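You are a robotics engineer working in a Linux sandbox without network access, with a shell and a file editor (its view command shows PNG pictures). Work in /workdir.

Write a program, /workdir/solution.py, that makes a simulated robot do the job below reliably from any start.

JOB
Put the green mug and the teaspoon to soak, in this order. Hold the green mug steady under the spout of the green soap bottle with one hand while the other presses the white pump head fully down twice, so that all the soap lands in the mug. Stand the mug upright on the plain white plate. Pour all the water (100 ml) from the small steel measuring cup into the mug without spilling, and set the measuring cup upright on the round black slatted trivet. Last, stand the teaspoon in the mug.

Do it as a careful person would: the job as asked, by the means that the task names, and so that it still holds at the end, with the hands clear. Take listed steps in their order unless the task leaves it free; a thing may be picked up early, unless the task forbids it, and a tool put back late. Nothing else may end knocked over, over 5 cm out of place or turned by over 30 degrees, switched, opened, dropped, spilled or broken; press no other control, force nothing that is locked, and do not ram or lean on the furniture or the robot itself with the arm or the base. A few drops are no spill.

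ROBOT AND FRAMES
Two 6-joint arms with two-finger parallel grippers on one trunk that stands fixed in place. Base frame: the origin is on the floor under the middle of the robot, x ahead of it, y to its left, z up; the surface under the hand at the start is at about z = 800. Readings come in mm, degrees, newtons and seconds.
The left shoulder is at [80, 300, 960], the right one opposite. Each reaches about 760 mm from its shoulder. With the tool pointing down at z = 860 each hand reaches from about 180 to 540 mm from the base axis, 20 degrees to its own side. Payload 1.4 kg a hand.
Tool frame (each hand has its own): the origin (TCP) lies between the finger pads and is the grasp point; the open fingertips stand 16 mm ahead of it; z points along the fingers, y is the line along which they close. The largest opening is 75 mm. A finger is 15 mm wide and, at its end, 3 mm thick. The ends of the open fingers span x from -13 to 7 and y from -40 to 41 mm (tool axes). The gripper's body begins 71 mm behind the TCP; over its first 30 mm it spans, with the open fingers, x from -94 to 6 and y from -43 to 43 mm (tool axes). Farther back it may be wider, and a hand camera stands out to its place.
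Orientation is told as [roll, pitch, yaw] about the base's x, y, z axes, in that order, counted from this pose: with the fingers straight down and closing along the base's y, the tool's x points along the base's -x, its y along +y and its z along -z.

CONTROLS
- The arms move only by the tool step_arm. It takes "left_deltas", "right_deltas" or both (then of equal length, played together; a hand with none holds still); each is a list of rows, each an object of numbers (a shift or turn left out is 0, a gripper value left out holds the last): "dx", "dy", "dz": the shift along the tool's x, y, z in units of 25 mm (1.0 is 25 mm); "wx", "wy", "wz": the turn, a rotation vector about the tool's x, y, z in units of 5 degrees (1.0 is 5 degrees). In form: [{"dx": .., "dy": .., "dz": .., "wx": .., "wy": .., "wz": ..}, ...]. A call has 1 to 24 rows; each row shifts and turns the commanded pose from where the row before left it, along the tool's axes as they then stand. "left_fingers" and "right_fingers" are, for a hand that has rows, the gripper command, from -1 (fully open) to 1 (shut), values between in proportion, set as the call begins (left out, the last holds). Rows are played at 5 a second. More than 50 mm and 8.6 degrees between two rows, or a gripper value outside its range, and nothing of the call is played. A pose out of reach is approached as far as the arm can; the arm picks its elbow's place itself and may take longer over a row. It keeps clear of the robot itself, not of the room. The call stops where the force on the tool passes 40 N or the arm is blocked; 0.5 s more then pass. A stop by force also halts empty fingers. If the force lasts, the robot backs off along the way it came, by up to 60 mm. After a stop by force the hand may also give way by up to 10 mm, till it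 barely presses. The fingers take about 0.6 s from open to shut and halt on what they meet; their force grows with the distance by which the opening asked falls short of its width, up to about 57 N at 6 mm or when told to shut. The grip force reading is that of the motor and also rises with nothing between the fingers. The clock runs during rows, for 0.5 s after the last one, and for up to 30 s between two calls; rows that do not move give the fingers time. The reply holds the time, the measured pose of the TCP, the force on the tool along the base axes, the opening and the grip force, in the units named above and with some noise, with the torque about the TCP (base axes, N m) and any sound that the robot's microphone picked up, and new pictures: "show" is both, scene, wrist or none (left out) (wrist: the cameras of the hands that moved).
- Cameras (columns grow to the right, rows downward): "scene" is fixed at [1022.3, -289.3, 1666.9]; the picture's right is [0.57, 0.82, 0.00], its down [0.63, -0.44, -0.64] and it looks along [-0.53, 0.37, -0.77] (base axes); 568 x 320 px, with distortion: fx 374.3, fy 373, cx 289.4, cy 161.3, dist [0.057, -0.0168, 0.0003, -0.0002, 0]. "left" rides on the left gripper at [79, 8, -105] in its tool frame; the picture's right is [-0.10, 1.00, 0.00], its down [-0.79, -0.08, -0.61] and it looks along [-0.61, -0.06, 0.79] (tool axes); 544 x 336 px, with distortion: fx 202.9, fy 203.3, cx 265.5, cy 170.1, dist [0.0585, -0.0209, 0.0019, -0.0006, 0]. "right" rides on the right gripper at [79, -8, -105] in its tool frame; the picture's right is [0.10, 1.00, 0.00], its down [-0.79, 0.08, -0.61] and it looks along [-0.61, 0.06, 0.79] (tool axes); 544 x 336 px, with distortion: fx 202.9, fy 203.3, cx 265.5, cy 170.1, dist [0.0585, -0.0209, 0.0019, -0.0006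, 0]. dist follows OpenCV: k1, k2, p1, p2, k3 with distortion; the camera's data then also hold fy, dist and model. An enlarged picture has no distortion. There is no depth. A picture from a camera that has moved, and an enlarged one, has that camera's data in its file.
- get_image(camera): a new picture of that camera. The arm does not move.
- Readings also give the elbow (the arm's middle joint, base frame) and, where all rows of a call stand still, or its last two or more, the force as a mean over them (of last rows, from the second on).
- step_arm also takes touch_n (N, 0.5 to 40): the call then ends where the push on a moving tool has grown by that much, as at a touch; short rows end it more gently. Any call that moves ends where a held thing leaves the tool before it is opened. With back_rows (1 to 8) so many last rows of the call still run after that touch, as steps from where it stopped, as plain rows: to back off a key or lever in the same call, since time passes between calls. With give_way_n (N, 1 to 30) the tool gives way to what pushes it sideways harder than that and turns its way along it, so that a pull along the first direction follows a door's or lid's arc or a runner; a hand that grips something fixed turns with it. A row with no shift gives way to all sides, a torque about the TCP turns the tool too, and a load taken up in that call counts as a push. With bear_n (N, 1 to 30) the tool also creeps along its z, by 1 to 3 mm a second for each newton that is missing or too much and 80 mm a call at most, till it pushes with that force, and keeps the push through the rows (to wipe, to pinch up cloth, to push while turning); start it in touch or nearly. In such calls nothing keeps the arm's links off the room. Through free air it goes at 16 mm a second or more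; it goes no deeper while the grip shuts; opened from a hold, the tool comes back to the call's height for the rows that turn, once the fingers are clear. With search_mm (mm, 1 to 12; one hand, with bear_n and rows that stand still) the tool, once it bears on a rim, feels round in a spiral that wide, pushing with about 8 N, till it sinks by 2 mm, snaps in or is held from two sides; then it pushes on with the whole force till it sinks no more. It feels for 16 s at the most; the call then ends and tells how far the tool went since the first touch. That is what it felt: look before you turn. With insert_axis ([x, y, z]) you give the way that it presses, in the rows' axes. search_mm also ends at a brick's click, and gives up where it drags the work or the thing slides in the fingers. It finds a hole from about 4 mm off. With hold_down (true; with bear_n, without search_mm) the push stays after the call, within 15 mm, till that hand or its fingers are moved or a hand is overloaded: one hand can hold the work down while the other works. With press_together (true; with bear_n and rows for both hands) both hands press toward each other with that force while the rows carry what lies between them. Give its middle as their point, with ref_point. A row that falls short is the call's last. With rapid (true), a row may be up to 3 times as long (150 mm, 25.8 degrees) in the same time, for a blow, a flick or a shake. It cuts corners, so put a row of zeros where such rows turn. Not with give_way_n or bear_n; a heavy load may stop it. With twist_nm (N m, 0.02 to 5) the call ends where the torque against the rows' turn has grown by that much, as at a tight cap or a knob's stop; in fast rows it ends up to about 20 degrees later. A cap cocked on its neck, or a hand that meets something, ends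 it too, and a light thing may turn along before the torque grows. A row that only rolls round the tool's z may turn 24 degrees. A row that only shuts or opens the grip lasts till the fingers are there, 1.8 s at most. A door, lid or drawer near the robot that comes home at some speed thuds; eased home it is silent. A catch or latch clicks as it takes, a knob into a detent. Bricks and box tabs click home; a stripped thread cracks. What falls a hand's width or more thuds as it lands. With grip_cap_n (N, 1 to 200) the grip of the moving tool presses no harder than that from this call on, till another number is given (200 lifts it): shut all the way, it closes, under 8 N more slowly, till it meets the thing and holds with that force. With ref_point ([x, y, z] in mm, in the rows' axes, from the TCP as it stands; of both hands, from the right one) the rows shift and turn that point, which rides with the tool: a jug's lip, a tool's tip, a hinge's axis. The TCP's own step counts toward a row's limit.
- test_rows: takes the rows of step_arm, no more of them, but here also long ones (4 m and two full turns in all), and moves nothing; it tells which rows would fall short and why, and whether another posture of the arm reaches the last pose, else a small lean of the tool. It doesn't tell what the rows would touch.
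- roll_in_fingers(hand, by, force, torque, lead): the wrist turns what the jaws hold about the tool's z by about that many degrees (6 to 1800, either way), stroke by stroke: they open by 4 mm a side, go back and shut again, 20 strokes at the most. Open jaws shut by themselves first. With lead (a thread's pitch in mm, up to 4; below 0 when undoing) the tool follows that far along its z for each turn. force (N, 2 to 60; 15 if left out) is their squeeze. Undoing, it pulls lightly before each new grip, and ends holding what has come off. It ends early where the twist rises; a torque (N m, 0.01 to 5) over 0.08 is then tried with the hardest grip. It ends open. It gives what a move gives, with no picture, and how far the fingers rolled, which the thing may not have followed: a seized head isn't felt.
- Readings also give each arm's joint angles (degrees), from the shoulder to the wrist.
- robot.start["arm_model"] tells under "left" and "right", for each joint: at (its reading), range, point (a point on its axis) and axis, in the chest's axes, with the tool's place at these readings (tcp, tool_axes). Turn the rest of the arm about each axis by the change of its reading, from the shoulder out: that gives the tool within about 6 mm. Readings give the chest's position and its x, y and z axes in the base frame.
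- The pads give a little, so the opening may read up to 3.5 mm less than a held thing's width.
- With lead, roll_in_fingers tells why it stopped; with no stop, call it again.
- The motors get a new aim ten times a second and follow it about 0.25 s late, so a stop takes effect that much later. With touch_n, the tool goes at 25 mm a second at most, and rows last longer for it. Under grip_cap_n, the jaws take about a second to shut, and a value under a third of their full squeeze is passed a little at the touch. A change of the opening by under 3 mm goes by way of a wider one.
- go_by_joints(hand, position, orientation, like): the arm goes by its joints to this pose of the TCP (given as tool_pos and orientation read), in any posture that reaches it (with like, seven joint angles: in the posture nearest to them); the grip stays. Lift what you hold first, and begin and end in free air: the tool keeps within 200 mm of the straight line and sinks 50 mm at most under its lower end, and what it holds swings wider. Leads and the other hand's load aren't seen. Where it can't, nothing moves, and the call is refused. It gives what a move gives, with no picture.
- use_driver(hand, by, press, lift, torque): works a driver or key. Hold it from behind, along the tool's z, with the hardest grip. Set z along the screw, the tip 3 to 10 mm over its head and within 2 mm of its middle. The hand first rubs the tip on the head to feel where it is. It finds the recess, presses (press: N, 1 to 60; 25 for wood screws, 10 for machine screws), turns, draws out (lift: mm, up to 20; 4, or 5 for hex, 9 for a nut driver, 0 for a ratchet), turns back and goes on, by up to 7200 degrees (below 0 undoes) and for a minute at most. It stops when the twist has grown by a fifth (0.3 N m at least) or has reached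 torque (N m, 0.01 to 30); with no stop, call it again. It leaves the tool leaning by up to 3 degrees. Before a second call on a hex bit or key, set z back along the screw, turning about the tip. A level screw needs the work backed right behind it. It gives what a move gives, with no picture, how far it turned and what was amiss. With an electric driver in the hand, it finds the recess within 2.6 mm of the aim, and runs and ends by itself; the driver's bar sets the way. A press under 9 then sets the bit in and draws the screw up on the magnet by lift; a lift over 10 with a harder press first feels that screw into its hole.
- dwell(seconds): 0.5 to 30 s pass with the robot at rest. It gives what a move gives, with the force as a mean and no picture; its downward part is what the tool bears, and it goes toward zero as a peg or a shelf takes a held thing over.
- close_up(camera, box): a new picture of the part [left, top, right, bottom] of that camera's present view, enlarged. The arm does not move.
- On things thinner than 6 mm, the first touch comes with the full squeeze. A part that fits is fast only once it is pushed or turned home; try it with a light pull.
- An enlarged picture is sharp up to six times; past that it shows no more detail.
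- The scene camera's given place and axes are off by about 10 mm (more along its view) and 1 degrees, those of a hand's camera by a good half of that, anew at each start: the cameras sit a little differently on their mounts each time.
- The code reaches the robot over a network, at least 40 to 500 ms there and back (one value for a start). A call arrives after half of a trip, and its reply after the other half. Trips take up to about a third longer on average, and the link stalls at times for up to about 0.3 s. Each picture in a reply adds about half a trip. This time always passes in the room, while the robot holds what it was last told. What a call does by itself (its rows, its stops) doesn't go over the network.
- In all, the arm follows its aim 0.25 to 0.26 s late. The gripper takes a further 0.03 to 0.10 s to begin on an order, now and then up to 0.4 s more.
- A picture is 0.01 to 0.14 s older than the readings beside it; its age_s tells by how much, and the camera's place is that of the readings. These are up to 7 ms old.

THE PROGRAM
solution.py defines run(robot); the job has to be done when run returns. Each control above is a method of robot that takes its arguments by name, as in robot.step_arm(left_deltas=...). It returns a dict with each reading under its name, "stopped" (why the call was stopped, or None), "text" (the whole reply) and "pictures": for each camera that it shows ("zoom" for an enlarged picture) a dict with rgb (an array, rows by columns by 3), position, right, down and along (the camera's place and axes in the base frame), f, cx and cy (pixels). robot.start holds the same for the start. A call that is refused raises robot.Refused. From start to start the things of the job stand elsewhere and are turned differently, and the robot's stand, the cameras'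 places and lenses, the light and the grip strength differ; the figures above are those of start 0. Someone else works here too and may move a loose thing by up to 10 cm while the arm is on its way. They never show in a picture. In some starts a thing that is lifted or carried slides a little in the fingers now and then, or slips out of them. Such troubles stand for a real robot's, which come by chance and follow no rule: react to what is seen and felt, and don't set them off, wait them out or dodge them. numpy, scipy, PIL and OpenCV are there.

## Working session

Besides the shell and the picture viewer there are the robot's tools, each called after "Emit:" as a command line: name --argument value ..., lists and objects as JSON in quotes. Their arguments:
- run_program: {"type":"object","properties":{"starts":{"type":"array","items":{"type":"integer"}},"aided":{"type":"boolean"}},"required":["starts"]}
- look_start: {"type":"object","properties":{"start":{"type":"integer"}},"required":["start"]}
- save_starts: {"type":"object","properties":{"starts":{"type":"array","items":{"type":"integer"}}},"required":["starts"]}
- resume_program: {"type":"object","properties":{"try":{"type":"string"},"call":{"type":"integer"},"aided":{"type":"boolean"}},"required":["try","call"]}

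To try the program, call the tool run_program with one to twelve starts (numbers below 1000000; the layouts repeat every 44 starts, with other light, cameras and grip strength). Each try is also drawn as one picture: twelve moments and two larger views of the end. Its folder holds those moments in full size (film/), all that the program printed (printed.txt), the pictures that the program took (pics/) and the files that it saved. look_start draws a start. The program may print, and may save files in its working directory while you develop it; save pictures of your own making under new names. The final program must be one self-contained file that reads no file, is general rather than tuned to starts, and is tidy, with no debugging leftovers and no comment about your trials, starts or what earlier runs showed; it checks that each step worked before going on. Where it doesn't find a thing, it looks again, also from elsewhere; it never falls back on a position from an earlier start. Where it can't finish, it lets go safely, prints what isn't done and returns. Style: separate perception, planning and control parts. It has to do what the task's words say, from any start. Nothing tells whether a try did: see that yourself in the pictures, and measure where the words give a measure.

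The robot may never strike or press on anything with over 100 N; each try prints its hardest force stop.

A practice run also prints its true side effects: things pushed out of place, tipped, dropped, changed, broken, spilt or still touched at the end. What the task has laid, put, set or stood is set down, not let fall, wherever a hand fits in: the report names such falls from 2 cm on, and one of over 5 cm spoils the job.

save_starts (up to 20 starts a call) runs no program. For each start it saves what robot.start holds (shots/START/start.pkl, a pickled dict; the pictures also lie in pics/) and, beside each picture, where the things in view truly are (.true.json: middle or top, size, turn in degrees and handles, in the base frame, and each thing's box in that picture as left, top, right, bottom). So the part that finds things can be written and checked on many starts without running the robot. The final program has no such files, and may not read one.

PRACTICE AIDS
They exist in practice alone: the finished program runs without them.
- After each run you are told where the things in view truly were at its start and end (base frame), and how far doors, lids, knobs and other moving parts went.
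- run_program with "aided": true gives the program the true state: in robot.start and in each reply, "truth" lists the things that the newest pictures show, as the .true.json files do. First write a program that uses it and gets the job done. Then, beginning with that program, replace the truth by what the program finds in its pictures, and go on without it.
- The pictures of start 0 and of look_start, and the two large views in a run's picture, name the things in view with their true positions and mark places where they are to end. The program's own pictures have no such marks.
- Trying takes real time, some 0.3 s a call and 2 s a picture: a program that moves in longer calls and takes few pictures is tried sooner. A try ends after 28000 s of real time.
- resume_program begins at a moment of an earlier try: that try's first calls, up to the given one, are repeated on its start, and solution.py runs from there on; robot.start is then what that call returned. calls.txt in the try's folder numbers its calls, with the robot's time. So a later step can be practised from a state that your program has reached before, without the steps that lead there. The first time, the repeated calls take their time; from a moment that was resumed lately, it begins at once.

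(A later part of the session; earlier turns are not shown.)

```bash
cd /workdir; sed -n 1,300p src/c_planning.py
```

```text
from b_perception import *  # dev-only

# ======================================================================================
# PLANNING: free space, routes, grasps and the order of moves
# ======================================================================================

LEVER = np.array([10.0, 10.0, 7.5, 4.2, 3.2, 2.5])
HOVER = 50.0
NARROW = 20.0
PUMP_FORCE = 16.0
CLEAR_HEIGHT = 1090.0


def posture(side, x, y, z, heading, tilt):
    """Joint angles for a pose of the left tool, or for its mirror image."""
    return backward(pointing([x, y * SIGN[side], z], heading * SIGN[side], tilt), side)


PARK = {side: posture(side, 230, 430, 1130, 35, 45) for side in SIDES}
SURVEY = {side: [posture(side, *pose) for pose in ((270, 370, 1090, 20, 24), (270, 280, 1090, -10, 24), (250, 160, 1090, -40, 24))]
          for side in SIDES}


def travel(first, last):
    """About how far the arm's parts move between two postures."""
    return length((last - first) * LEVER)


def raised(poses, height):
    return shift(np.multiply.outer(height, UP)) @ poses


def descents(poses):
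    """For each pose, the way straight down to it."""
    return raised(poses[:, None], np.linspace(HOVER, 0.0, 3))


def combinations(*choices):
    return [grid.ravel() for grid in np.meshgrid(*[np.asarray(c, float) for c in choices], indexing="ij")]


def shortfall(values, plenty):
    return (1.0 - np.clip(values / plenty, 0.0, 1.0)) ** 2


def sphere_gap(these, those):
    return (cdist(these[:, :3], those[:, :3]) - those[:, 3]).min(1) - these[:, 3]


class Space:
    """Where one arm can go among the things and the other arm, as the belief has them."""

    FAR = 60.0

    def __init__(self, belief, table, side, without=(), hollow=(), other_arm=True, floor=TABLE_Z):
        self.side, self.table, self.floor = side, table, floor
        self.base, self.offset = belief.base(side), belief.model_joints(side) - belief.joints[side]
        self.drums, self.clouds = [("mast", MAST, False)], []
        for name in belief.anchor:
            if name not in without and belief.holder.get(name) != side:
                pose, solid = belief.pose(name), SOLIDS[name]
                x, y, z = pose[:3, 3]
                self.drums += [(name, (x, y, radius, z + bottom, z + top), name in hollow) for radius, bottom, top in solid.drums]
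                self.clouds += [(name, move_beads(pose, solid.beads))] if len(solid.beads) else []
        if other_arm:
            other = other_side(side)
            self.clouds += [("arm", move_beads(belief.base(other), part))
                            for part in arm_parts(belief.model_joints(other), other, belief.opening[other])]

    def joints(self, tools):
        """What the joints should read for the tool truly to be at these poses."""
        return backward(inverse(self.base) @ tools, self.side) - self.offset

    def tool(self, joints):
        return self.base @ forward(joints + self.offset, self.side)

    def arm(self, joints, opening):
        return [move_beads(self.base, part) for part in arm_parts(joints + self.offset, self.side, opening)]

    def gaps(self, spheres, ignore=()):
        """How far each sphere is from the nearest thing, leaving the table aside."""
        flat = spheres.reshape(-1, 4)
        x, y, z, radii = np.ascontiguousarray(flat.T, np.float32)
        gap = np.minimum(self.table.clutter_distance(flat), length(np.maximum(np.abs(flat[:, :3] - BEAM_MIDDLE) - BEAM_HALF, 0.0)))
        for name, (cx, cy, radius, bottom, top), hollow in self.drums:
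            near = np.flatnonzero((np.abs(x - cx) < radius + self.FAR + radii) & (np.abs(y - cy) < radius + self.FAR + radii))
            if name not in ignore and len(near):
                out, over = np.hypot(x[near] - cx, y[near] - cy) - radius, np.maximum(bottom - z[near], z[near] - top)
                out = np.abs(out + 2.0) - 2.0 if hollow else out
                distance = np.hypot(np.maximum(out, 0.0), np.maximum(over, 0.0)) + np.minimum(np.maximum(out, over), 0.0)
                gap[near] = np.minimum(gap[near], distance)
        gap = gap - radii
        for name, cloud in self.clouds:
            low, high = (cloud[:, :3] - cloud[:, 3:]).min(0) - self.FAR, (cloud[:, :3] + cloud[:, 3:]).max(0) + self.FAR
            near = np.flatnonzero((y > low[1] - radii) & (y < high[1] + radii) & (z > low[2] - radii) & (z < high[2] + radii)
                                  & (x > low[0] - radii) & (x < high[0] + radii))
            if name not in ignore and len(near):
                gap[near] = np.minimum(gap[near], sphere_gap(flat[near], cloud))
        return np.minimum(gap, self.FAR).reshape(spheres.shape[:-1])

    def clearance(self, joints, opening, load=None, ignore=(), touching=False):
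        """The smallest gap of the arm and its load (beads in the tool's frame) in each posture.

        The load, or else the fingers, may meet the things in ignore; with touching, both may meet the table.
        """
        if len(joints) > 1500:
            return np.concatenate([self.clearance(part, opening, load, ignore, touching) for part in np.array_split(joints, 2)])
        parts = self.arm(joints, opening)
        gap = np.minimum(self.gaps(np.concatenate(parts[:2], 1), ignore if load is None else ()).min(1),
                         self.gaps(np.concatenate(parts[2:], 1)).min(1))
        hand = np.concatenate(parts[2 * touching:5], 1)
        if load is not None:
            carried = move_beads(self.tool(joints), load)
            gap = np.minimum(gap, self.gaps(carried, ignore).min(1))
            hand = hand if touching else np.concatenate([hand, carried], 1)
        gap = np.minimum(gap, (hand[..., 2] - hand[..., 3]).min(1) - self.floor)
        own = np.concatenate([parts[-1], np.tile(np.r_[arm_root(self.side) - 35.0 * UP, 65.0], (len(joints), 1, 1))], 1)
        hand = hand[:, ::2, None]
        return np.minimum(gap, (length(hand[..., :3] - own[:, None, :, :3]) - hand[..., 3] - own[:, None, :, 3]).min((1, 2)))

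    def strain(self, paths, opening, load=None, ignore=()):
        """A cost for each path of tool poses that grows near joint limits and obstacles."""
        joints = self.joints(paths)
        room = np.minimum(joint_room(joints), np.nan_to_num(0.6 * (joints[..., 2] - 20.0))).min(-1)
        able = (room > 1.0) & (np.abs(np.diff(joints, axis=-2)).max((-1, -2), initial=0.0) < 70.0)
        costs = np.full(len(paths), np.inf)
        if able.any():
            gap = self.clearance(joints[able].reshape(-1, 6), opening, load, ignore, True).reshape(able.sum(), -1).min(1)
            costs[able] = np.where(gap > 3.0, 3.0 * shortfall(room[able], 22.0) + 4.0 * shortfall(gap, 30.0), np.inf)
        return costs


def load_beads(name, hold):
    """A held thing's beads in the tool's frame; hold is the tool's pose in the thing's frame."""
    return move_beads(inverse(hold), SOLIDS[name].filled())


class Router:
    """Finds a way between two postures, as legs that are straight in the joints.

    A held vessel is kept level between the ends. The margin to obstacles tapers toward ends that lie closer to them.
    """

    MARGINS, TAPER, STEP = (26.0, 14.0, 7.0), 0.16, 20.0

    def __init__(self, space, opening, name=None, hold=None):
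        self.space, self.opening = space, opening
        self.load = None if name is None else load_beads(name, hold)
        self.up = hold[2, :3] if name in ("mug", "cup") else None
        self.rng = np.random.default_rng(1)

    def _level(self, joints):
        if self.up is None:
            return joints
        tools = self.space.tool(joints)
        up = tools[:, :3, :3] @ self.up
        axis = np.cross(up, UP)
        sine = length(axis)[:, None] + 1e-9
        angles = np.degrees(np.arctan2(sine, up[:, 2:])) * ramp(travel(joints[:, None], self.ends).min(1), 0.0, 120.0)[:, None]
        tools[:, :3, :3] = twist(np.c_[0 * axis, axis / sine * angles])[:, :3, :3] @ tools[:, :3, :3]
        return self.space.joints(tools)

    def _legs(self, firsts, lasts):
        firsts, lasts = np.broadcast_arrays(np.atleast_2d(firsts), np.atleast_2d(lasts))
        counts = 2 + np.int32(travel(firsts, lasts) / self.STEP)
        cuts = np.cumsum(counts)
        joints = self._level(np.vstack([np.linspace(a, b, n) for a, b, n in zip(firsts, lasts, counts)]))
        joints[cuts - counts], joints[cuts - 1] = firsts, lasts
        return np.split(joints, cuts[:-1])

    def _free(self, joints):
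        free = joint_room(joints) > min(joint_room(self.ends).min(), 1.0) - 0.5
        if free.any():
            needed = np.minimum((self.end_gaps - 1.5 + self.TAPER * travel(joints[free, None], self.ends)).min(1), self.margin)
            free[free] = self.space.clearance(joints[free], self.opening, self.load) >= needed
        return free

    def _passable(self, firsts, lasts):
        legs = self._legs(firsts, lasts)
        passable = np.array([travel(leg[1:], leg[:-1]).max() < 3.5 * self.STEP for leg in legs])
        for part in (slice(2, None, 4), slice(None)):
            checked = [leg[part] if len(leg) > 4 else leg for leg, ok in zip(legs, passable) if ok]
            if checked:
                cuts = np.cumsum([0] + [len(leg) for leg in checked[:-1]])
                passable[passable] = np.logical_and.reduceat(self._free(np.vstack(checked)), cuts)
        return passable

    def _samples(self, count, width):
        share = np.clip(self.rng.uniform(-0.4, 1.4, (count, 1)), 0.0, 1.0)
        scatter = width * self.rng.uniform(0.1, 1.0, (count, 1)) * self.rng.standard_normal((count, 6)) / np.sqrt(LEVER * 10.0)
        tools = self.space.tool(self.ends[0] + share * (self.ends[1] - self.ends[0]) + scatter)
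        tools = raised(tools, self.rng.uniform(0.0, 1.0, count) ** 2 * 220.0)
        joints = self.space.joints(tools[(tools[:, 0, 3] > 140.0) & (tools[:, 2, 3] < 1300.0)])
        joints = self._level(joints[joint_room(joints) > -20.0])
        return joints[self._free(joints)][:100]

    def _waypoints(self):
        """Grow a tree from each end till some posture can be reached from both."""
        trees = [[[end]] for end in self.ends]
        for width in (150.0, 220.0, 120.0, 300.0, 200.0, 400.0, 250.0, 300.0):
            nodes, grown = self._samples(500, width), []
            if not len(nodes):
                continue
            for tree in trees:
                tips = np.array([branch[-1] for branch in tree])
                parents = (travel(nodes[:, None], tips) + [60.0 * len(branch) for branch in tree]).argmin(1)
                grown.append({i: tree[parents[i]] + [nodes[i]] for i in np.flatnonzero(self._passable(tips[parents], nodes))})
                tree += grown[-1].values()
            ways = [np.array(grown[0][i] + grown[1][i][-2::-1]) for i in grown[0] if i in grown[1]]
            if ways:
                return min(ways, key=lambda way: travel(way[1:], way[:-1]).sum())
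        return None

    def route(self, start, goal):
        """The legs of a way from start to goal, or None."""
        self.ends = np.array([start, goal])
        self.end_gaps = self.space.clearance(self.ends, self.opening, self.load)
        for self.margin in self.MARGINS:
            way = self.ends if self._passable(start, goal)[0] else self._waypoints()
            if way is not None:
                break
        else:
            return None
        legs = []
        while len(way) > 1:
            skip = 1 + np.flatnonzero(np.r_[True, self._passable(way[0], way[2:]) if len(way) > 2 else []]).max()
            legs, way = legs + self._legs(way[0], way[skip]), way[skip:]
        return legs


def way_up(space, joints, opening, height):
    """Legs that lift an empty hand out from among the things, stepping aside first where that helps."""
    start, facing = space.tool(joints), turn("z", joints[0])
    tilts, heights = np.arange(0.0, 60.0, 1.5), np.linspace(start[2, 3], max(height, start[2, 3] + 10.0), 16)
    attitudes = facing @ turn("y", -tilts) @ inverse(facing) @ shift(-start[:3, 3]) @ start
    best = (-np.inf, None)
    for aside in [np.zeros(3)] + [way * direction(azimuth) for way in (20.0, 40.0, 70.0) for azimuth in np.arange(0.0, 360.0, 30.0)]:
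        first = space.joints(between(start, shift(aside) @ start, 6))
        places = start[:3, 3] + aside + np.outer(heights - start[2, 3], UP)
        options = space.joints(shift(places)[:, None] @ attitudes)
        able = (joint_room(options) > min(joint_room(joints), 2.0) - 0.5) & (options[..., 2] > min(joints[2], 28.0) - 0.5)
        rise = options[np.arange(len(heights)), np.maximum.accumulate(able.argmax(1))]
        path = np.vstack([first, rise])
        if able.any(1).all() and (joint_room(path) > -1.5).all():
            gaps = space.clearance(path, opening)
            gone = np.r_[0.0, np.cumsum(length(np.diff(space.tool(path)[:, :3, 3], axis=0)))]
            merit = np.minimum(gaps - np.minimum(gaps[0] + 0.6 * gone, 30.0), 0.0).min() - 0.05 * length(aside)
            best = max(best, (merit, [first, rise] if aside.any() else [rise]), key=lambda pair: pair[0])
    return best[1]


def viewpoints(space, belief, target, earlier=()):
    """Postures from which a hand's camera has a near and open view of a point, the best first."""
    side, rng = space.side, np.random.default_rng(len(earlier))
    heading, tilt, distance, u, v = rng.uniform([-80, 0, 200, -0.6, -0.6], [80, 55, 480, 0.6, -0.2], (1500, 5)).T
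    attitudes = pointing(np.zeros(3), azimuth_of(target - arm_root(side)) + heading, tilt)
    rays = np.c_[u, v, np.ones_like(u)]
    seen = carry(belief.mount[side], rays * (distance / length(rays))[:, None])
    tools = shift(target - (attitudes[:, :3, :3] @ seen[..., None])[..., 0]) @ attitudes
    eyes = (tools @ belief.mount[side])[:, :3, 3]
    costs = space.strain(tools[:, None], NARROW) + distance / 100.0
    able = np.flatnonzero(np.isfinite(costs))
    if not len(able):
        return []
    joints, costs, eyes = space.joints(tools[able]), costs[able], eyes[able]
    toward = (eyes - target) / distance[able, None]
    line = target + toward[:, None] * np.arange(70.0, 200.0, 20.0)[:, None]
    costs += 3.0 * shortfall(space.gaps(np.concatenate([line, 0 * line[..., :1]], -1)).min(1), 25.0)
    costs += 3.0 * shortfall(toward[:, 2], 0.8) + travel(joints, belief.joints[side]) / 1000.0
    for eye in earlier:
        costs += 4.0 * shortfall(length(toward - (eye - target) / length(eye - target)), 0.8)
    costs[space.clearance(joints, NARROW) < 30.0] = np.inf
    return [(costs[i], joints[i]) for i in np.argsort(costs)[:4] if np.isfinite(costs[i])]


@dataclass(eq=False)
class Grasp:
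    """A way to hold a thing. Poses are the tool's in the thing's frame: as meant, and as it has come to be."""
    meant: np.ndarray
    opening: float
    widths: tuple
    cost: float = 0.0
    wobbles: np.ndarray = field(default_factory=lambda: np.eye(4)[None])
    wobble_costs: np.ndarray = field(default_factory=lambda: np.zeros(1))
    hold: np.ndarray = None

    def __post_init__(self):
        self.hold = self.meant if self.hold is None else self.hold

    def approaches(self, pose):
        """Tool poses from which the closing fingers get this hold on a thing."""
        return pose @ self.wobbles @ self.meant

    def sag(self):
        """How far the thing has turned between the fingers."""
        return untwist(inverse(self.meant) @ self.hold)[4]

    def has_slid(self):
        """Whether the thing hangs askew or is on its way out of the fingers."""
        return abs(self.sag()) > 12.0 or (carry(self.hold, FINGERTIP) - carry(self.meant, FINGERTIP))[2] > 8.0
```

```bash
cd /workdir; sed -n 300,600p src/c_planning.py; cat tools/lg.sh; ls runs | tail -15; df -h . | tail -1
```

```text
        return abs(self.sag()) > 12.0 or (carry(self.hold, FINGERTIP) - carry(self.meant, FINGERTIP))[2] > 8.0

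    def touchdown(self, radius):
        """The tool's poses, from a vessel's seat, as its lowest edge lands and as it stands.

        A vessel that has sagged lands askew, and its seat turns it back between the fingers.
        """
        resting, foot = self.hold @ shift(PINCH) @ turn("y", -self.sag()) @ shift(-PINCH), arc(radius, 0.0)
        hanging = carry(resting @ inverse(self.hold), foot)
        return shift((foot - hanging)[hanging[:, 2].argmin()]) @ resting, resting


def mug_grasps():
    handle = [Grasp(pointing([64, 0, 68], 180, tilt), 44, (9, 19), cost) for tilt, cost in ((32, 0.3), (45, 0), (58, 0))]
    handle += [Grasp(pointing([68, 0, 68], 180, 67), 44, (9, 19), 0.3)]
    handle += [Grasp(pointing([66, 0, 66], 0, tilt), 44, (9, 19), 1.0) for tilt in (0, 15)]
    return handle + [Grasp(pointing(37 * direction(azimuth) + 88 * UP, azimuth + way, tilt), 34, (2, 16), cost)
                     for azimuth in np.arange(60.0, 301.0, 30.0) for way in (90, -90)
                     for tilt, cost in ((15, 1.0), (32, 0.7), (45, 0.5), (58, 0.7))]


def cup_grasps():
    """The jaws take the flat handle by its edges, as deep between them as the hand's camera clears the table."""
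    return [Grasp(pointing([along, 0, height], heading, tilt), 44, (13, 22), cost) for along, height, heading, tilt, cost in
            ((78, 42, 180, 0, 0.4), (76, 42, 180, 15, 0.2), (74, 42, 180, 28, 0), (72, 42, 180, 40, 0), (72, 42, 180, 50, 0),
             (88, 42, 180, 50, 0.3), (88, 43, 180, 56, 0.4), (88, 49, 180, 59, 1.0),
             (66, 42, 0, 0, 0.4), (66, 42, 0, 15, 0.4), (66, 42, 0, 28, 0.4), (68, 43, 0, 40, 0.6))]


def spoon_grasps():
    """The fingertips go down to the table. Jaws may slope the more, the higher the handle lies where they take it."""
    grasps = []
    for along, steepest, cost in ((72.0, 9.0, 0.0), (86.0, 6.0, 0.3), (48.0, 24.0, 0.3)):
        slope, skew = combinations(np.linspace(-steepest, steepest, 5), (0, 10, -10, 20, -20))
        wobbles = raised(shift([along, 0, 0]), 0.18 * np.abs(slope)) @ turn("z", skew) @ turn("x", slope) @ shift([-along, 0, 0])
        for heading, tilt in zip(*combinations((0, 180), (0, 15, 30, 43))):
            hold = pointing([along, 0, 0], heading, tilt) @ shift([-6.0 * min(tilt / 15.0, 1.0), 0, -16])
            grasps.append(Grasp(hold, 26, (0.6, 10), cost, wobbles, 1.5 * (slope / steepest) ** 2 + (skew / 18.0) ** 2))
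    return grasps


def spoon_holds(grasp, width):
    """Poses of the spoon in the tool's frame: flat as it lay or, between narrow jaws, rolled onto either edge."""
    if width > 3.3:
        return inverse(grasp.meant)[None]
    along = carry(grasp.meant, [0.0, 0.0, 16.0])[0]
    heights = np.interp([along - 6.0, along, along + 6.0], SPOON_HANDLE[:, 0], SPOON_HANDLE[:, 2])
    gripped = shift([along, 0.0, heights[1]]) @ turn("y", np.degrees(np.arctan2(heights[0] - heights[2], 12.0)))
    rolled = shift([along, 0.0, max(heights[1] - 2.0, 5.0)]) @ turn("y", 7.0) @ turn("x", [90.0, -90.0]) @ inverse(gripped)
    return inverse(grasp.meant) @ rolled


GRASPS = {"mug": mug_grasps(), "cup": cup_grasps(), "spoon": spoon_grasps()}


@dataclass
class Station:
    """The ways in which a held thing can do one step: for each, a few of its poses and a cost."""
    name: str
    paths: np.ndarray
    costs: np.ndarray
    meets: tuple = ()
    lets_go: bool = True

    def holds(self, grasp):
        """The holds on the way and at its end. The spoon is laid on the table as it was taken, however it has turned since."""
        if self.lets_go and self.name != "spoon":
            return grasp.touchdown(SOLIDS[self.name].drums[0][0])
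        return 2 * [grasp.meant if self.lets_go and not self.meets else grasp.hold]

    def rate(self, space, grasp):
        opening, (first, last) = grasp.opening if self.lets_go else grasp.widths[1], self.holds(grasp)
        tools = np.concatenate([self.paths[:, :-1] @ first, self.paths[:, -1:] @ last], 1)
        return self.costs + space.strain(tools, opening, load_beads(self.name, last), self.meets)

    def only(self, way):
        return Station(self.name, self.paths[[way]], np.zeros(1), self.meets, self.lets_go)


def seat_station(belief, name, support):
    """Stand a thing on a support, near its middle and with its handle away from the spoon."""
    centre = belief.pose(support)[:3, 3]
    limit = {"plate": 22.0, "trivet": 40.0}[support]
    homeward = [azimuth_of(arm_root(side) - centre) for side in SIDES]
    places = np.vstack([np.zeros(3)] + [share * limit * direction(way) for way in homeward for share in (0.5, 1.0)])
    place, yaw = combinations(range(len(places)), np.arange(0.0, 360.0, 15.0))
    offsets = places[place.astype(int)]
    seats = standing(*(centre + offsets)[:, :2].T, yaw, TABLE_Z + PROFILES[support][1][0])
    costs = 0.8 * (length(offsets) / limit) ** 2
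    if "spoon" in belief.anchor:
        handle_ends = carry(seats, SOLIDS[name].beads[:, :3].max(0))
        costs += 8.0 * shortfall(length((handle_ends - carry(belief.pose("spoon"), [70.0, 0.0, 0.0]))[:, :2]), 150.0)
    return Station(name, descents(seats), costs, (support,))


def spare_station(belief, space, name):
    """Lay a thing down on bare table, to take it up in another way."""
    spots = space.table.spots()
    room = np.minimum(space.table.room(spots), space.gaps(np.c_[spots, np.full((len(spots), 2), [TABLE_Z + 15.0, 0.0])]) + 15.0)
    distances = np.array([length(spots - arm_root(side)[:2]) for side in SIDES])
    able = (room > 68.0) & (np.abs(shoulder_distance(spots) - 450.0) < 190.0)
    spots = spots[able][peaks(spots[able], -distances.max(0)[able], 55.0, 9 if name == "mug" else 14)]
    spot, yaw = combinations(range(len(spots)), np.arange(0.0, 360.0, 30.0 if name == "mug" else 15.0))
    seats = standing(*spots[spot.astype(int)].T, yaw)
    if name == "spoon":
        seats = seats @ shift([-50.0, 0, 0])
        seats = seats[space.table.room(carry(seats, np.array([SPOON_TIP, SPOON_HANDLE[-1]]))).min(1) > 35.0]
    return Station(name, descents(seats), np.zeros(len(seats)))


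def pouring(mug, angles, heading, lip, swing):
    """Poses of the cup as it tips, with its lip close over the middle of the mug."""
    tip, past_middle = np.radians(np.clip(angles, 0.1, 90.0)), 3.0
    height = MUG_HEIGHT + 9.0 + np.minimum(CUP_HEIGHT * np.cos(tip), (MUG_RADIUS + past_middle) / np.tan(tip))
    heading = heading + swing * np.asarray(angles) / 100.0
    return (shift(mug[:3, 3] + past_middle * direction(heading) + np.multiply.outer(height, UP)) @ turn("z", heading)
            @ turn("y", angles) @ turn("z", -lip) @ shift(-CUP_RADIUS * direction(lip) - CUP_HEIGHT * UP))


class PourStation(Station):
    LAST_ANGLE, LIFT = 104.0, 15.0
    WAYS = np.array(combinations(np.arange(0.0, 360.0, 15.0), (70, 90, 110, 130, 155, 180, 205, 230, 250, 270, 290), (0, 35, -35))).T

    def __init__(self, belief):
        angles = np.linspace(0.0, self.LAST_ANGLE, 5)
        paths = pouring(belief.pose("mug"), angles, *self.WAYS.T[..., None])
        paths = np.concatenate([raised(paths[:, :1], self.LIFT), paths], 1)
        super().__init__("cup", paths, 0.4 * np.abs(self.WAYS[:, 2]) / 35.0, ("mug",), False)


def spoon_station(belief):
    """Lower the spoon into the mug, bowl first, leaning a little or not at all."""
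    lean, toward, spin, drop = combinations((0, 11, 22), np.arange(0.0, 360.0, 45.0), np.arange(0.0, 360.0, 20.0), (3, 13))
    lean, toward, spin, drop = (values[(lean > 0) | (toward == 0)] for values in (lean, toward, spin, drop))
    tips = belief.pose("mug")[:3, 3] + np.outer(MUG_FLOOR + drop, UP) - 0.62 * lean[:, None] * direction(toward)
    attitudes = turn("z", toward) @ turn("y", lean - 90.0) @ turn("x", spin) @ shift(-SPOON_TIP)
    above = belief.pose("mug")[:3, 3] + (MUG_HEIGHT + 22.0) * UP
    mouth = belief.pose("mug")[:3, 3] + (MUG_HEIGHT - 35.0) * UP
    paths = np.stack([shift(above) @ attitudes, shift(mouth) @ attitudes, shift(tips) @ attitudes], 1)
    return Station("spoon", paths, 0.5 * (lean / 22.0) ** 2 + 0.08 * drop, ("mug", "plate"))


def soap_paths(belief):
    """Poses of the mug before the spout and under it, and their costs."""
    bottle = belief.pose("bottle")
    aside, height, yaw = combinations((0, 8, -8, 15, -15), (24, 13), np.arange(0.0, 360.0, 12.0))
    holds = bottle @ standing(87.0, aside, yaw, height)
    return np.stack([shift(15.0 * bottle[:3, 0] + 5.0 * UP) @ holds, holds], 1), (aside / 11.0) ** 2 + 0.8 * (height < 20)


def press_paths(belief):
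    """Tool poses with the fingertips over the pump head, on it, and at the end of its stroke."""
    top = carry(belief.pose("bottle"), PUMP_TOP)
    ways = combinations(np.arange(0.0, 360.0, 6.0), (20, 35, 48, 58, 66, 74, 82, 90), (0, 6), (0, 20, -20))
    heading, tilt, short, roll = ways
    steep = (short == 0) & (roll == 0) & (heading % 12 == 0)
    heading, tilt, short, roll = (values[(tilt > 80) | (tilt > 70) & (short == 0) | steep] for values in ways)
    touch = pointing(top - short[:, None] * direction(heading), heading, tilt) @ turn("z", roll) @ shift(-FINGERTIP)
    costs = ((tilt - 50.0) / 35.0) ** 2 + 0.3 * short + 0.04 * np.abs(roll)
    return np.stack([raised(touch, 25.0), touch, raised(touch, -PUMP_STROKE)], 1), costs


def pressing_aim(joints, side, share=1.0):
    """The command under which the soft joints press the fingertips down."""
    return joints + joint_sag(joints, side, FINGERTIP, share * PUMP_FORCE)


def coarse(parts):
    """Fewer beads for the parts of an arm, in one list."""
    return np.vstack([part[..., ::3 if part.shape[-2] > 12 else 1, :].reshape(-1, 4) for part in parts])


@dataclass
class Press:
    """One of the press_paths, with the beads that the arm sweeps through, and those of its command."""
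    way: int
    cost: float
    body: np.ndarray
    command: np.ndarray

    def cost_beside(self, body, command):
        """The cost beside the other arm. The robot keeps the commands of its arms apart too."""
        gaps = np.array([sphere_gap(body, self.body).min() - 8.0, sphere_gap(command, self.command).min() + 2.0])
        return self.cost + (3.0 * shortfall(gaps, 40.0) + 0.5 * np.maximum(-gaps, 0.0)).sum() if gaps.min() > -5.0 else np.inf


def holder_beads(space, joints, grasp):
    """An arm with the mug in its hand as it truly stands, and the arm as it is commanded."""
    mug = move_beads(space.tool(joints), load_beads("mug", grasp.hold))
    return coarse(space.arm(joints, grasp.widths[1]) + [mug[:24], mug[24:36], mug[36:-2]]), coarse(arm_parts(joints, space.side, grasp.widths[1]))


class SoapStation(Station):
    """Hold the mug under the nozzle in such a way that the other hand can press the pump."""

    def __init__(self, planner):
        bottle = planner.belief.pose("bottle")
        super().__init__("mug", *soap_paths(planner.belief), (), False)
        self.stream = move_beads(bottle, beads([NOZZLE, NOZZLE - 60.0 * UP], 7, 4))
        self.presses = {side: self._presses(planner, side) for side in SIDES}

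    @staticmethod
    def _presses(planner, side):
        space = planner.space(side, without=("bottle", "mug"), other_arm=False)
        paths, costs = press_paths(planner.belief)
        costs = costs + space.strain(paths, 2.0) + 2.0 * np.nan_to_num(np.abs(space.joints(paths[:, -1])[:, 4])) / 90.0
        able, presses = np.flatnonzero(np.isfinite(costs)), []
        marks = carry(paths[able, 1], np.array([-WRIST_TO_TCP, CAMERA_STALK[-1, :3]])).reshape(-1, 6)
        for way in able[peaks(marks, -costs[able], 18.0, 70)]:
            joints = space.joints(paths[way])
            aims = pressing_aim(joints[-1], side, np.linspace(0.0, 1.0, 6))
            if joint_room(aims).min() > 1.0:
                presses.append(Press(way, costs[way], coarse(space.arm(joints[::2], 2.0)), coarse(arm_parts(aims, side, 2.0))))
        return presses

    def rate(self, space, grasp):
        costs, presses = super().rate(space, grasp), self.presses[other_side(space.side)]
        totals = np.full(len(costs), np.inf)
        for way in np.argsort(costs)[:40 * bool(presses)]:
            if costs[way] + presses[0].cost >= totals.min() + 0.3:
                break
            joints = space.joints(self.paths[way, -1] @ grasp.hold)
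            if sphere_gap(np.vstack(space.arm(joints, grasp.widths[1])), self.stream).min() > 12.0:
                holder = holder_beads(space, joints, grasp)
                for press in presses:
                    if costs[way] + press.cost < min(totals[way], totals.min() + 1.5):
                        totals[way] = min(totals[way], costs[way] + press.cost_beside(*holder))
        return totals


class Planner:
    """Chooses hands, grasps and places so that all the steps left for a thing can be done."""

    REGRASP = 3.0

    def __init__(self, belief, table):
        self.belief, self.table = belief, table
        self.letdowns = Counter()

    def space(self, side, **options):
        return Space(self.belief, self.table, side, **options)

    def _spaces(self, name):
        return {side: self.space(side, without=(name,), hollow=("mug",), other_arm=False) for side in SIDES}

    def _costs_ahead(self, name, stations, holds, spare=None):
        """What all steps cost from each hold on: if the next move is the first step, and if it is to lay the thing down."""
        spaces, picking = self._spaces(name), np.array([grasp.cost + self.letdowns[side, grasp] for side, grasp in holds])
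        if spare is not None:
            placing = np.array([spare.rate(spaces[side], grasp) for side, grasp in holds]).reshape(len(holds), -1)
        ahead, lying = np.zeros(len(holds)), None
        for station in stations[::-1]:
            doing = ahead + [station.rate(spaces[side], grasp).min() if np.isfinite(cost) else np.inf
                             for (side, grasp), cost in zip(holds, ahead)]
            ahead = doing
            for _ in range(0 if spare is None else 2):
                lying = self.REGRASP + (placing + (picking + ahead)[:, None]).min(0)
                ahead = np.minimum(doing, (placing + lying).min(1, initial=np.inf))
        return ahead, doing, None if spare is None else placing + lying

    def picks(self, name, stations):
        """Ways to take a thing up, the best first, as (side, grasp, tool pose)."""
        spaces, pose, options = self._spaces(name), self.belief.pose(name), []
        holds = [(side, grasp) for side in SIDES for grasp in GRASPS[name]]
        supports = () if on_table(pose) else tuple(PROFILES)
        for side, grasp in holds:
            tools = grasp.approaches(pose)
            costs = grasp.cost + grasp.wobble_costs + spaces[side].strain(descents(tools), grasp.opening, ignore=supports)
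            options.append((costs.min() + self.letdowns[side, grasp], tools[costs.argmin()]))
        taking = np.array([cost for cost, _ in options])
        able, totals = np.flatnonzero(np.isfinite(taking)), np.full(len(holds), np.inf)
        totals[able] = taking[able] + self._costs_ahead(name, stations, [holds[i] for i in able])[0]
        if len(able) and totals.min() > taking.min() + self.REGRASP + 1.5 * len(stations):
            totals = taking + self._costs_ahead(name, stations, holds, spare_station(self.belief, spaces["left"], name))[0]
        self.totals = np.sort(totals)  # dev-only
        return [(*holds[i], options[i][1]) for i in np.argsort(totals) if np.isfinite(totals[i])]

    def works(self, station, side, grasp):
        return np.isfinite(station.rate(self._spaces(station.name)[side], grasp)).any()

    def next_station(self, name, stations, side, grasp):
        """Where a held thing goes next, and what each way of that station costs."""
        space = self._spaces(name)[side]
        direct = self._costs_ahead(name, stations, [(side, grasp)])[0][0]
        self.totals = [direct]  # dev-only
        if direct > self.REGRASP + 1.5 * len(stations):
            spare = spare_station(self.belief, space, name)
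            holds = [(side, replace(grasp, cost=np.inf))] + [(hand, other) for hand in SIDES for other in GRASPS[name]]
            _, doing, laying = self._costs_ahead(name, stations, holds, spare)
            if laying[0].min(initial=np.inf) < doing[0] - 0.5:
                return spare, laying[0]
        return stations[0], stations[0].rate(space, grasp)
#!/bin/bash
# lg.sh rundir from to [s]   (s: with steps)
f=/workdir/runs/$1/log.txt
if [ -n "$4" ]; then cat $f; else grep -v "  step " $f; fi | awk -v a=$2 -v b=$3 '$1+0>=a && $1+0<=b' | sed -E 's/ +/ /g; s/(roll|jug|trivet):[^ ]* ?//g' | cut -c1-${W:-210}
036_start97
036_start98
036_start99
037_start100
037_start108
037_start109
037_start110
037_start111
037_start112
037_start113
037_start114
037_start115
037_start34
037_start71
037_start99
/dev/vda        252G  6.7G   75G   9% /
```

```bash
cd /workdir; for s in 34 108 99 100 109 113 71 110 111 112 114 115; do echo "== $s"; grep -v '^\s*$' runs/037_start$s/printed.txt | cut -c1-220 | head -12; done; ls runs/037_start100 | head -30
```

```text
== 34
water in the mug: the left arm was stopped: stopped in row 12 (left hand): the held thing left the tool; the commanded pose is now the measured one
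teaspoon in the mug: the right arm was stopped: stopped in row 8 (right hand): the held thing left the tool; the commanded pose is now the measured one
All done.
== 108
water in the mug: the left arm was stopped: stopped in row 2 (left hand): the held thing left the tool; the commanded pose is now the measured one
teaspoon in the mug: the spoon is no longer in the fingers
All done.
== 99
water in the mug: the mug has been moved
All done.
== 100
teaspoon in the mug: the mug has been moved
All done.
== 109
teaspoon in the mug: the mug has been moved
All done.
== 113
teaspoon in the mug: the mug has been moved
All done.
== 71
soap in the mug: the mug slid in the fingers
All done.
== 110
All done.
== 111
All done.
== 112
All done.
== 114
All done.
== 115
All done.
belief99.pkl
calls.txt
film
film.png
log.txt
pics
printed.txt
solution.py
stands106.pkl
table.png
v001.jpg
v002.jpg
v003.jpg
v004.jpg
v005.jpg
v006.jpg
v007.jpg
v008.jpg
v009.jpg
v010.jpg
v011.jpg
v012.jpg
v013.jpg
v014.jpg
v015.jpg
v016.jpg
v017.jpg
v018.jpg
v019.jpg
v020.jpg
```

```bash
cd /workdir; cat exp/devhooks.py
```

```text
# ---- dev hooks (logging only) ----
import time as _time, traceback as _tb, os as _os, pickle as _pk
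np.set_printoptions(precision=1,suppress=True,linewidth=220)
_LOG=None;_BL=[];_HELD=set();_TR={};_N=[0];_CLK=[0.]
def _p(*a): print('%6.1f'%_CLK[0],*a,file=_LOG,flush=True)
_NAMES={'mug':'mug','cup':'measuring cup','spoon':'teaspoon','plate':'side plate','trivet':'trivet','bottle':'soap bottle'}
_CEN={'mug':(19,0,47.5),'cup':(43.5,0,26),'spoon':(47,0,7),'plate':(0,0,10),'trivet':(0,0,9),'bottle':(0,0,66)}
def _err(B,name):
    t=_TR.get(_NAMES.get(name))
    if t is None or name not in B.anchor: return ''
    P=B.pose(name);e=carry(P,_CEN[name])-t['centre']
    return 'err%s y%d tilt %d/%s'%(e.round().astype(int),wrap(yaw_of(P)+180*(name=='spoon')-t['yaw']) if name in('mug','cup','spoon') else 0,lean_of(P),t.get('tilt'))
class _Proxy:
    def __init__(s,r): s._r=r;s.start=r.start;s.Refused=r.Refused;s._note(r.start)
    def _note(s,r):
        if 'clock' in r: _CLK[0]=r['clock']
        for t in r.get('truth') or ():
            o=_TR.get(t['name']);_TR[t['name']]=t
            if o and _BL and _LOG and t['name']!='soap pump':
                d=np.subtract(t['centre'],o['centre']);n={v:k for k,v in _NAMES.items()}.get(t['name'])
                if (length(d)>2.5 or abs(wrap(t.get('yaw',0)-o.get('yaw',0)))>3) and n not in _BL[0].holder and n not in _HELD: _p('MOVED',t['name'],d,wrap(t.get('yaw',0)-o.get('yaw',0)))
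            if _BL: _HELD.discard({v:k for k,v in _NAMES.items()}.get(t['name']))
        if _BL: _HELD.update(_BL[0].holder)
    def __getattr__(s,k):
        f=getattr(s._r,k)
        def g(**kw):
            r=f(**kw);s._note(r)
            if k=='step_arm':
                sd='left' if 'left_deltas' in kw else 'right'
                _p('      step',sd[0],len(kw[sd+'_deltas']),np.array(r[sd+'_tool_pos']),'w',r[sd+'_gripper_width'],'F',np.array(r[sd+'_contact_force']),r['stopped'] or '',*[l for l in r['text'].split('\n') if 'sound' in l.lower() or 'short' in l.lower() or 'heard' in l.lower()])
            return r
        return g
def _wrap(cls,name,after=None,before=None):
    f=getattr(cls,name)
    def g(self,*a,**k):
        if before: before(self,*a,**k)
        r=f(self,*a,**k)
        if after: after(self,r,*a,**k)
        return r
    setattr(cls,name,g)
def _draw(view,S):
    sc=1 if view.size[0]>700 else 1.5
    im=cv2.resize(view.rgb,None,fx=sc,fy=sc,interpolation=cv2.INTER_CUBIC);B=S.belief
    for name in B.anchor:
        eye=S._hide_others(view,name);o=Outline.of(name);px,nr,dp,fc=view.project(o,(eye@B.pose(name))[None])
        seen=view.cover[view.cells(px[0])]>dp[0]
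        for p,n,f,m,s,d in zip(px[0],nr[0],fc[0],o.marks,seen,dp[0]):
            if not f or d<20 or abs(p).max()>5000: continue
            p=(p+.5)*sc-.5;t=np.array([-n[1],n[0]])*1.5*sc
            if m[7]==0: cv2.line(im,tuple(np.int32((p-t)*16)),tuple(np.int32((p+t)*16)),(255,0,0) if s else (0,0,255),1,cv2.LINE_AA,4)
    _N[0]+=1;cv2.imwrite('v%03d.jpg'%_N[0],im[...,::-1],[cv2.IMWRITE_JPEG_QUALITY,88]);return _N[0]
_FITS={}
def _see_before(S,view,name,shifted=None,fits=None): S.last=None
def _see_after(S,r,view,name,shifted=None,fits=None):
    if shifted is None: _FITS.setdefault(name,[]).append('-' if S.last is None else '%s%.2f/%.1f/%d'%({True:'',False:'F',None:'?'}[r],S.last.fit,S.last.share,S.last.surprise))
_wrap(Sight,'see',_see_after,_see_before)
def _track_after(S,r,view,*a):
    _p('   view',_draw(view,S),view.camera,' '.join('%s:%s'%(k,','.join(v)) for k,v in _FITS.items() if set(v)!={'-'}),list(S.turn_votes) or '');_FITS.clear()
_wrap(Sight,'track_all',_track_after)
_wrap(Sight,'find',lambda S,r,view,name,*a:_p('   find',view.camera,name,r,'%.2f/%.1f'%(S.first.fit,S.first.share) if hasattr(S,'first') else '',_err(S.belief,name)))
_wrap(Sight,'choose_hold',lambda S,r,views,*a:_p('   hold',[_draw(v,S) for v in views],r,np.round(np.array(S.results)*100),_err(S.belief,'spoon')))
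def _ss(S,r,view):
    _p('  spoon_stands',view.camera,r,'%.2f/%.1f'%(S.last.fit,S.last.share));_pk.dump((view.rgb,view.f,view.centre,inverse(S.belief.camera(view.camera))@S.belief.pose('mug')),open('stands%d.pkl'%_N[0],'wb'))
_wrap(Sight,'spoon_stands',_ss)
_wrap(Scout,'check',lambda s,r,side,names:_p('  check',side,r,*['| %s %s'%(n,_err(s.belief,n)) for n in names]))
def _surv(s,r):
    _BL[:]=[s.belief]
    for n in s.belief.anchor: _p('  have',n,s.belief.pose(n)[:2,3],'%d'%yaw_of(s.belief.pose(n)),n in s.sure,_err(s.belief,n))
    for sd in SIDES: _p('  cal',sd,s.belief._part((sd,'offset'),None),s.belief._part((sd,'base'),None)[:3])
    tb=s.sight.table;cv2.imwrite('table.png',np.uint8(np.dstack([tb.inside*120,np.minimum(tb._room*2,255),(tb._clutter==0)*255]))[::-1,::-1])
_wrap(Scout,'survey',_surv)
_wrap(Scout,'look_at',before=lambda s,p,e:_p('look_at',p))
_wrap(Router,'route',lambda s,r,a,b:_p('    route',s.space.side,None if r is None else len(r),'m%d'%s.margin,'gaps',s.end_gaps,'to',b))
def _weight(s):
    u=s._sag(s.joints,1.0);return float(u@(s.joints-s.aim+s.lead)/(u@u))
Arm.weight=_weight
_wrap(Arm,'settle',lambda s,r,*a:_p('    settled',s.side,'miss %.1f W %.1f'%(s.miss(),s.weight())))
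_wrap(Job,'reach_over',lambda s,r,name,st:_p('PICK',name,r[0],GRASPS[name].index(r[1]),s.planner.totals[:3],untwist(r[2]@inverse(r[1].meant))[3:]))
_wrap(Job,'bring',lambda s,r,side,st,c,*a:_p('BROUGHT',st.name,type(st).__name__,st.meets,r,'%.1f'%c[r or 0]))
_wrap(Job,'on_pump',lambda s,r,side,touch:_p('  on_pump',r,carry(s.belief.tool(side),FINGERTIP)-carry(touch,FINGERTIP),'tilt %d'%(180-lean_of(touch))))
def _rec(s):
    _p('RECOVER',_N[0]);_pk.dump((s.belief.__dict__,s.sight.table.__dict__),open('belief%d.pkl'%_N[0],'wb'))
_wrap(Job,'recover',before=_rec)
_oi=Trouble.__init__
def _ti(self,*a): _p('TROUBLE',*a);_oi(self,*a)
Trouble.__init__=_ti
_run=run
def run(robot):
    global _LOG
    cv2.setNumThreads(1);_LOG=open('log.txt','w');t0=_time.process_time()
    try: _run(_Proxy(robot))
    except Exception: _tb.print_exc(file=_LOG);print('CRASH',_tb.format_exc()[-400:])
    _p('cpu',_time.process_time()-t0);_LOG.close()
```

```bash
cd /workdir; for s in 99 100 109 113; do echo "== $s"; grep -n -B6 -A2 "TROUBLE" runs/037_start$s/log.txt | cut -c1-200 | sed -E 's/ +/ /g; s/(roll|jug|trivet):[^ ]* ?//g'; grep MOVED runs/037_start$s/log.txt; done
```

```text
== 99
283- 378.5 view 72 scene bottle:0.72/1.0/0 plate:0.60/0.7/0 mug:0.49/0.9/7 cup:0.78/0.7/2 
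284- 378.5 check right {'mug': None} | mug err[-10 9 0] y-38 tilt 0/0
285- 381.7 step r 7 [ 328. -508.9 965. ] w 16.7 F [-0.1 1.4 -0.3] 
286- 381.7 BROUGHT cup PourStation ('mug',) 186 0.0
287- 382.9 view 73 right bottle:0.67/0.9/0 plate:?0.30/0.3/3,?0.32/0.3/1 mug:?0.32/0.9/6,0.64/0.9/6 cup:0.80/0.3/0 spoon:?0.38/1.0/1 
288- 382.9 view 74 scene bottle:0.70/1.0/0 plate:0.78/0.7/0 mug:0.87/0.7/1 cup:0.73/0.7/0 
289: 382.9 TROUBLE the mug has been moved
290- 382.9 RECOVER 74
291- 382.9 route right 1 m26 gaps [30.4 24. ] to [-54.1 7.3 106.2 55.4 47.4 73.2]
 115.4 MOVED mug [-4. -3.  1.] -5.0
 252.1 MOVED mug [18. -7. -5.] 30.0
 483.2 MOVED teaspoon [-6.  0.  0.] -2.0
== 100
377- 562.4 check right {'spoon': None} | spoon err[-1 2 0] y0 tilt 85/88
378- 562.4 route right 2 m26 gaps [48.3 34.9] to [ 14.6 7.8 100.5 70.1 -44.8 88.4]
379- 569.3 step r 22 [ 462.9 -208.8 1191.5] w 1.2 F [6.7 4.7 6.2] 
380- 572.5 step r 12 [ 447.1 -303.4 1105.5] w 1.2 F [2.4 1.6 1.9] 
381- 573.9 view 98 right plate:0.42/0.9/2 mug:F-0.65/1.0/2,0.77/1.0/10 cup:0.64/0.4/6 
382- 573.9 view 99 scene bottle:0.72/1.0/0 plate:0.61/0.8/0 mug:0.65/1.0/20 spoon:0.67/0.8/3 
383: 573.9 TROUBLE the mug has been moved
384- 573.9 RECOVER 99
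385- 573.9 route right 1 m26 gaps [60. 33.9] to [ 18.1 8.3 100.9 71.2 -45.6 75. ]
 124.7 MOVED mug [-2.  1.  2.] -3.0
 267.0 MOVED mug [ 1.  5. -6.] 11.0
 341.6 MOVED measuring cup [ 0.  0. -3.] 0.0
 439.9 MOVED mug [ 5. 26.  0.] -3.0
 553.8 MOVED teaspoon [3. 2. 6.] -8.0
== 109
360- 411.4 route left 2 m26 gaps [39.8 35.1] to [-56.1 41.3 79.2 -24. -3.8 -0.6]
361- 415.5 step l 14 [443.8 -64.3 922.8] w 7.2 F [ 4. -3.6 -1. ] 
362- 418.8 step l 14 [ 473.6 -178.3 1084.3] w 7.2 F [ 4.5 -3.6 -1.1] 
363- 420.4 step l 5 [ 466.7 -194.5 1075.5] w 7.2 F [-2.5 4.1 0.2] 
364- 421.4 view 99 left spoon:0.48/0.4/0 
365- 421.4 view 100 scene bottle:?0.58/0.4/0,?0.59/0.4/0 plate:0.64/0.8/0 mug:F-0.58/1.0/0,0.56/1.0/10 
366: 421.4 TROUBLE the mug has been moved
367- 421.4 RECOVER 100
368- 424.1 step r 6 [ 228.3 -429.2 1128.5] w 20.1 F [-0.7 -1. -0.1] 
 295.3 MOVED mug [-14. -13.   0.] -3.0
 328.9 MOVED measuring cup [-1. -1. -8.] -1.0
== 113
324- 387.0 check left {'spoon': True} | spoon err[-1 6 -1] y0 tilt 2/10
325- 387.0 route left 2 m26 gaps [39.9 33. ] to [-48.8 34.8 81.3 -12.5 -37.1 -8.6]
326- 392.8 step l 22 [ 601.4 -39. 1104.4] w 6.8 F [ 7. -4.5 0.9] 
327- 395.8 step l 12 [ 472. -181.7 1046.2] w 6.8 F [ 6.2 -4.4 -0.1] 
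328- 396.8 view 84 left spoon:0.56/0.6/0 
329- 396.8 view 85 scene bottle:0.62/0.8/0 plate:0.65/0.7/0 mug:F-0.38/0.7/1,0.93/0.8/15 spoon:0.66/0.8/4 
330: 396.8 TROUBLE the mug has been moved
331- 396.8 RECOVER 85
332- 399.6 step r 6 [ 225.9 -430.5 1131.6] w 20.0 F [-0.1 1.3 0.8] 
 314.2 MOVED mug [20. 12.  0.] 5.0
 380.2 MOVED teaspoon [-6.  0.  0.] 3.0
```

```bash
cd /workdir; for s in 34 108; do echo "== $s"; grep -n -B12 -A8 "TROUBLE" runs/037_start$s/log.txt | cut -c1-200 | sed -E 's/ +/ /g; s/(roll|jug|trivet):[^ ]* ?//g' | head -24; grep MOVED runs/037_start$s/log.txt; done
```

```text
== 34
204- 279.1 check left {'cup': True} | cup err[-2 -1 0] y0 tilt 0/0
205- 282.9 step l 10 [333.4 128.6 839.9] w 43.7 F [ 0.2 -1.5 2.6] 
206- 284.4 step l 4 [336.1 129.9 843.1] w 43.7 F [-0.4 -0.4 -4.5] 
207- 284.4 settled left miss 1.9 W 0.2
208- 285.7 view 50 left bottle:0.54/0.5/0 plate:F-0.07/0.8/2 mug:?0.45/1.0/1 cup:F0.25/0.7/0 spoon:?0.33/1.0/0 
209- 285.7 view 51 scene bottle:0.55/0.7/0 cup:0.80/0.8/0 spoon:?0.91/0.4/0,?0.92/0.4/0 
210- 285.7 check left {'cup': None} | cup err[-2 -1 0] y0 tilt 0/0
211- 288.0 step l 2 [335.5 129.1 843.4] w 43.7 F [ 1.2 0.3 -1.3] 
212- 288.0 settled left miss 1.8 W -0.0
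213- 290.1 step l 6 [335.3 128.7 843.4] w 17.9 F [0.7 0. 1.1] 
214- 292.1 step l 6 [335.3 129.2 847.6] w 17.9 F [-0.3 0.4 -3.9] 
215- 295.1 step l 12 [344.9 122.5 904.8] w 0.0 F [1.1 0. 1. ] stopped in row 12 (left hand): the held thing left the tool; the commanded pose is now the measured one
216: 295.1 TROUBLE the left arm was stopped: stopped in row 12 (left hand): the held thing left the tool; the commanded pose is now the measured one
217- 295.1 RECOVER 51
218- 297.2 step l 6 [345.1 122.6 904.9] w 20.0 F [ 0. -1.2 2.6] 
219- 299.6 step l 8 [344.3 123.6 953.4] w 20.0 F [ 0.4 0.3 -2.4] 
220- 299.6 route left 1 m26 gaps [60. 60.] to [ 39. -33.7 100.5 68.2 -2.9 -2.9]
221- 303.3 step l 15 [ 229.7 428.9 1131.5] w 20.0 F [ 0.9 -0.1 -1.8] 
222- 303.3 find scene cup True 0.77/1.0 err[19 20 0] y0 tilt 0/0
223- 303.3 look_at [427. 108.7 800. ]
224- 303.3 route left 1 m26 gaps [60. 34.1] to [ -5.8 17.7 114.5 13.9 -41.3 -43.2]
--
393- 531.2 step r 2 [298. 50.6 820.3] w 25.8 F [ 3.3 4.8 -0.1] 
394- 532.3 step r 2 [298. 51.3 823.8] w 25.8 F [ 0. -1.1 -1.9] 
 254.5 MOVED mug [ 4.  0. -6.] 1.0
 473.2 MOVED teaspoon [3. 1. 0.] 9.0
== 108
213- 292.2 step l 2 [346.7 36.4 843.6] w 43.7 F [ 2.2 -1.2 -2.6] 
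214- 293.8 step l 4 [347.1 38.8 842.4] w 43.7 F [ 0.9 -0.9 -0.2] 
215- 293.8 settled left miss 1.4 W 0.4
216- 295.8 step l 6 [346.5 39.7 841.7] w 16.8 F [ 3.6 -1.4 0.6] 
217- 297.8 step l 6 [346.2 39.8 844.2] w 16.8 F [-1. 0.8 -5.3] 
218- 300.3 step l 9 [348.6 39. 891.2] w 16.8 F [ 0.4 -0.3 -3.9] 
219- 301.5 view 54 left plate:?0.35/0.2/5 cup:0.73/0.3/0 spoon:0.65/1.0/0 
220- 301.5 view 55 scene bottle:0.75/1.0/0 cup:0.86/0.7/0 spoon:?0.88/0.3/0 
221- 301.5 check left {'cup': True} | cup err[2 3 1] y0 tilt 1/1
222- 301.5 route left 1 m26 gaps [50.3 50. ] to [-52.9 19. 105.8 38.8 37.8 64.8]
223- 307.1 step l 14 [342. 38.9 884.7] w 0.0 F [-1.3 3.2 -0.2] 
224- 308.1 step l 14 [342.5 38.5 885. ] w 0.0 F [ 1.8 -2.5 -0.4] stopped in row 2 (left hand): the held thing left the tool; the commanded pose is now the measured one
225: 308.1 TROUBLE the left arm was stopped: stopped in row 2 (left hand): the held thing left the tool; the commanded pose is now the measured one
226- 308.1 RECOVER 55
227- 310.2 step l 6 [342.1 38.5 884.8] w 20.0 F [-0.8 0.8 -0.3] 
228- 312.6 step l 7 [342.5 38.5 934.5] w 20.0 F [ 0.3 -1.1 -2.5] 
229- 312.6 route left 1 m26 gaps [60. 60.] to [ 39. -33.7 100.5 68.2 -2.9 -2.9]
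230- 316.9 step l 18 [ 228.5 429.4 1130.9] w 20.0 F [ 1.6 -2.3 -3.7] 
231- 316.9 find scene cup True 0.84/1.0 err[1 4 0] y0 tilt 0/0
232- 316.9 look_at [389.9 21. 800. ]
233- 316.9 route right 2 m26 gaps [60. 31.2] to [ 35.1 10.2 121.2 1.3 15.1 15.5]
--
360- 470.0 check right {'spoon': True} | spoon err[0 1 0] y0 tilt 0/0
361- 472.9 step r 6 [490.2 8.5 835.1] w 26.2 F [ 1.2 -0.4 2.1] 
 113.7 MOVED mug [-5.  2.  1.] 5.0
 437.2 MOVED spatula [52. 11.  1.] 3.0
 438.3 MOVED spatula [-52. -11.  -1.] -3.0
 438.3 MOVED spatula [52. 11.  1.] 3.0
 438.3 MOVED spatula [-52. -11.  -1.] -3.0
 438.3 MOVED spatula [52. 11.  1.] 3.0
 438.3 MOVED spatula [-52. -11.  -1.] -3.0
 438.3 MOVED spatula [52. 11.  1.] 3.0
 441.4 MOVED spatula [-52. -11.  -1.] -3.0
 441.4 MOVED spatula [52. 11.  1.] 3.0
 444.3 MOVED spatula [-52. -11.  -1.] -3.0
 444.3 MOVED spatula [52. 11.  1.] 3.0
 445.8 MOVED spatula [-52. -11.  -1.] -3.0
 445.8 MOVED spatula [52. 11.  1.] 3.0
 447.9 MOVED spatula [-52. -11.  -1.] -3.0
 447.9 MOVED spatula [52. 11.  1.] 3.0
 450.3 MOVED spatula [-52. -11.  -1.] -3.0
```

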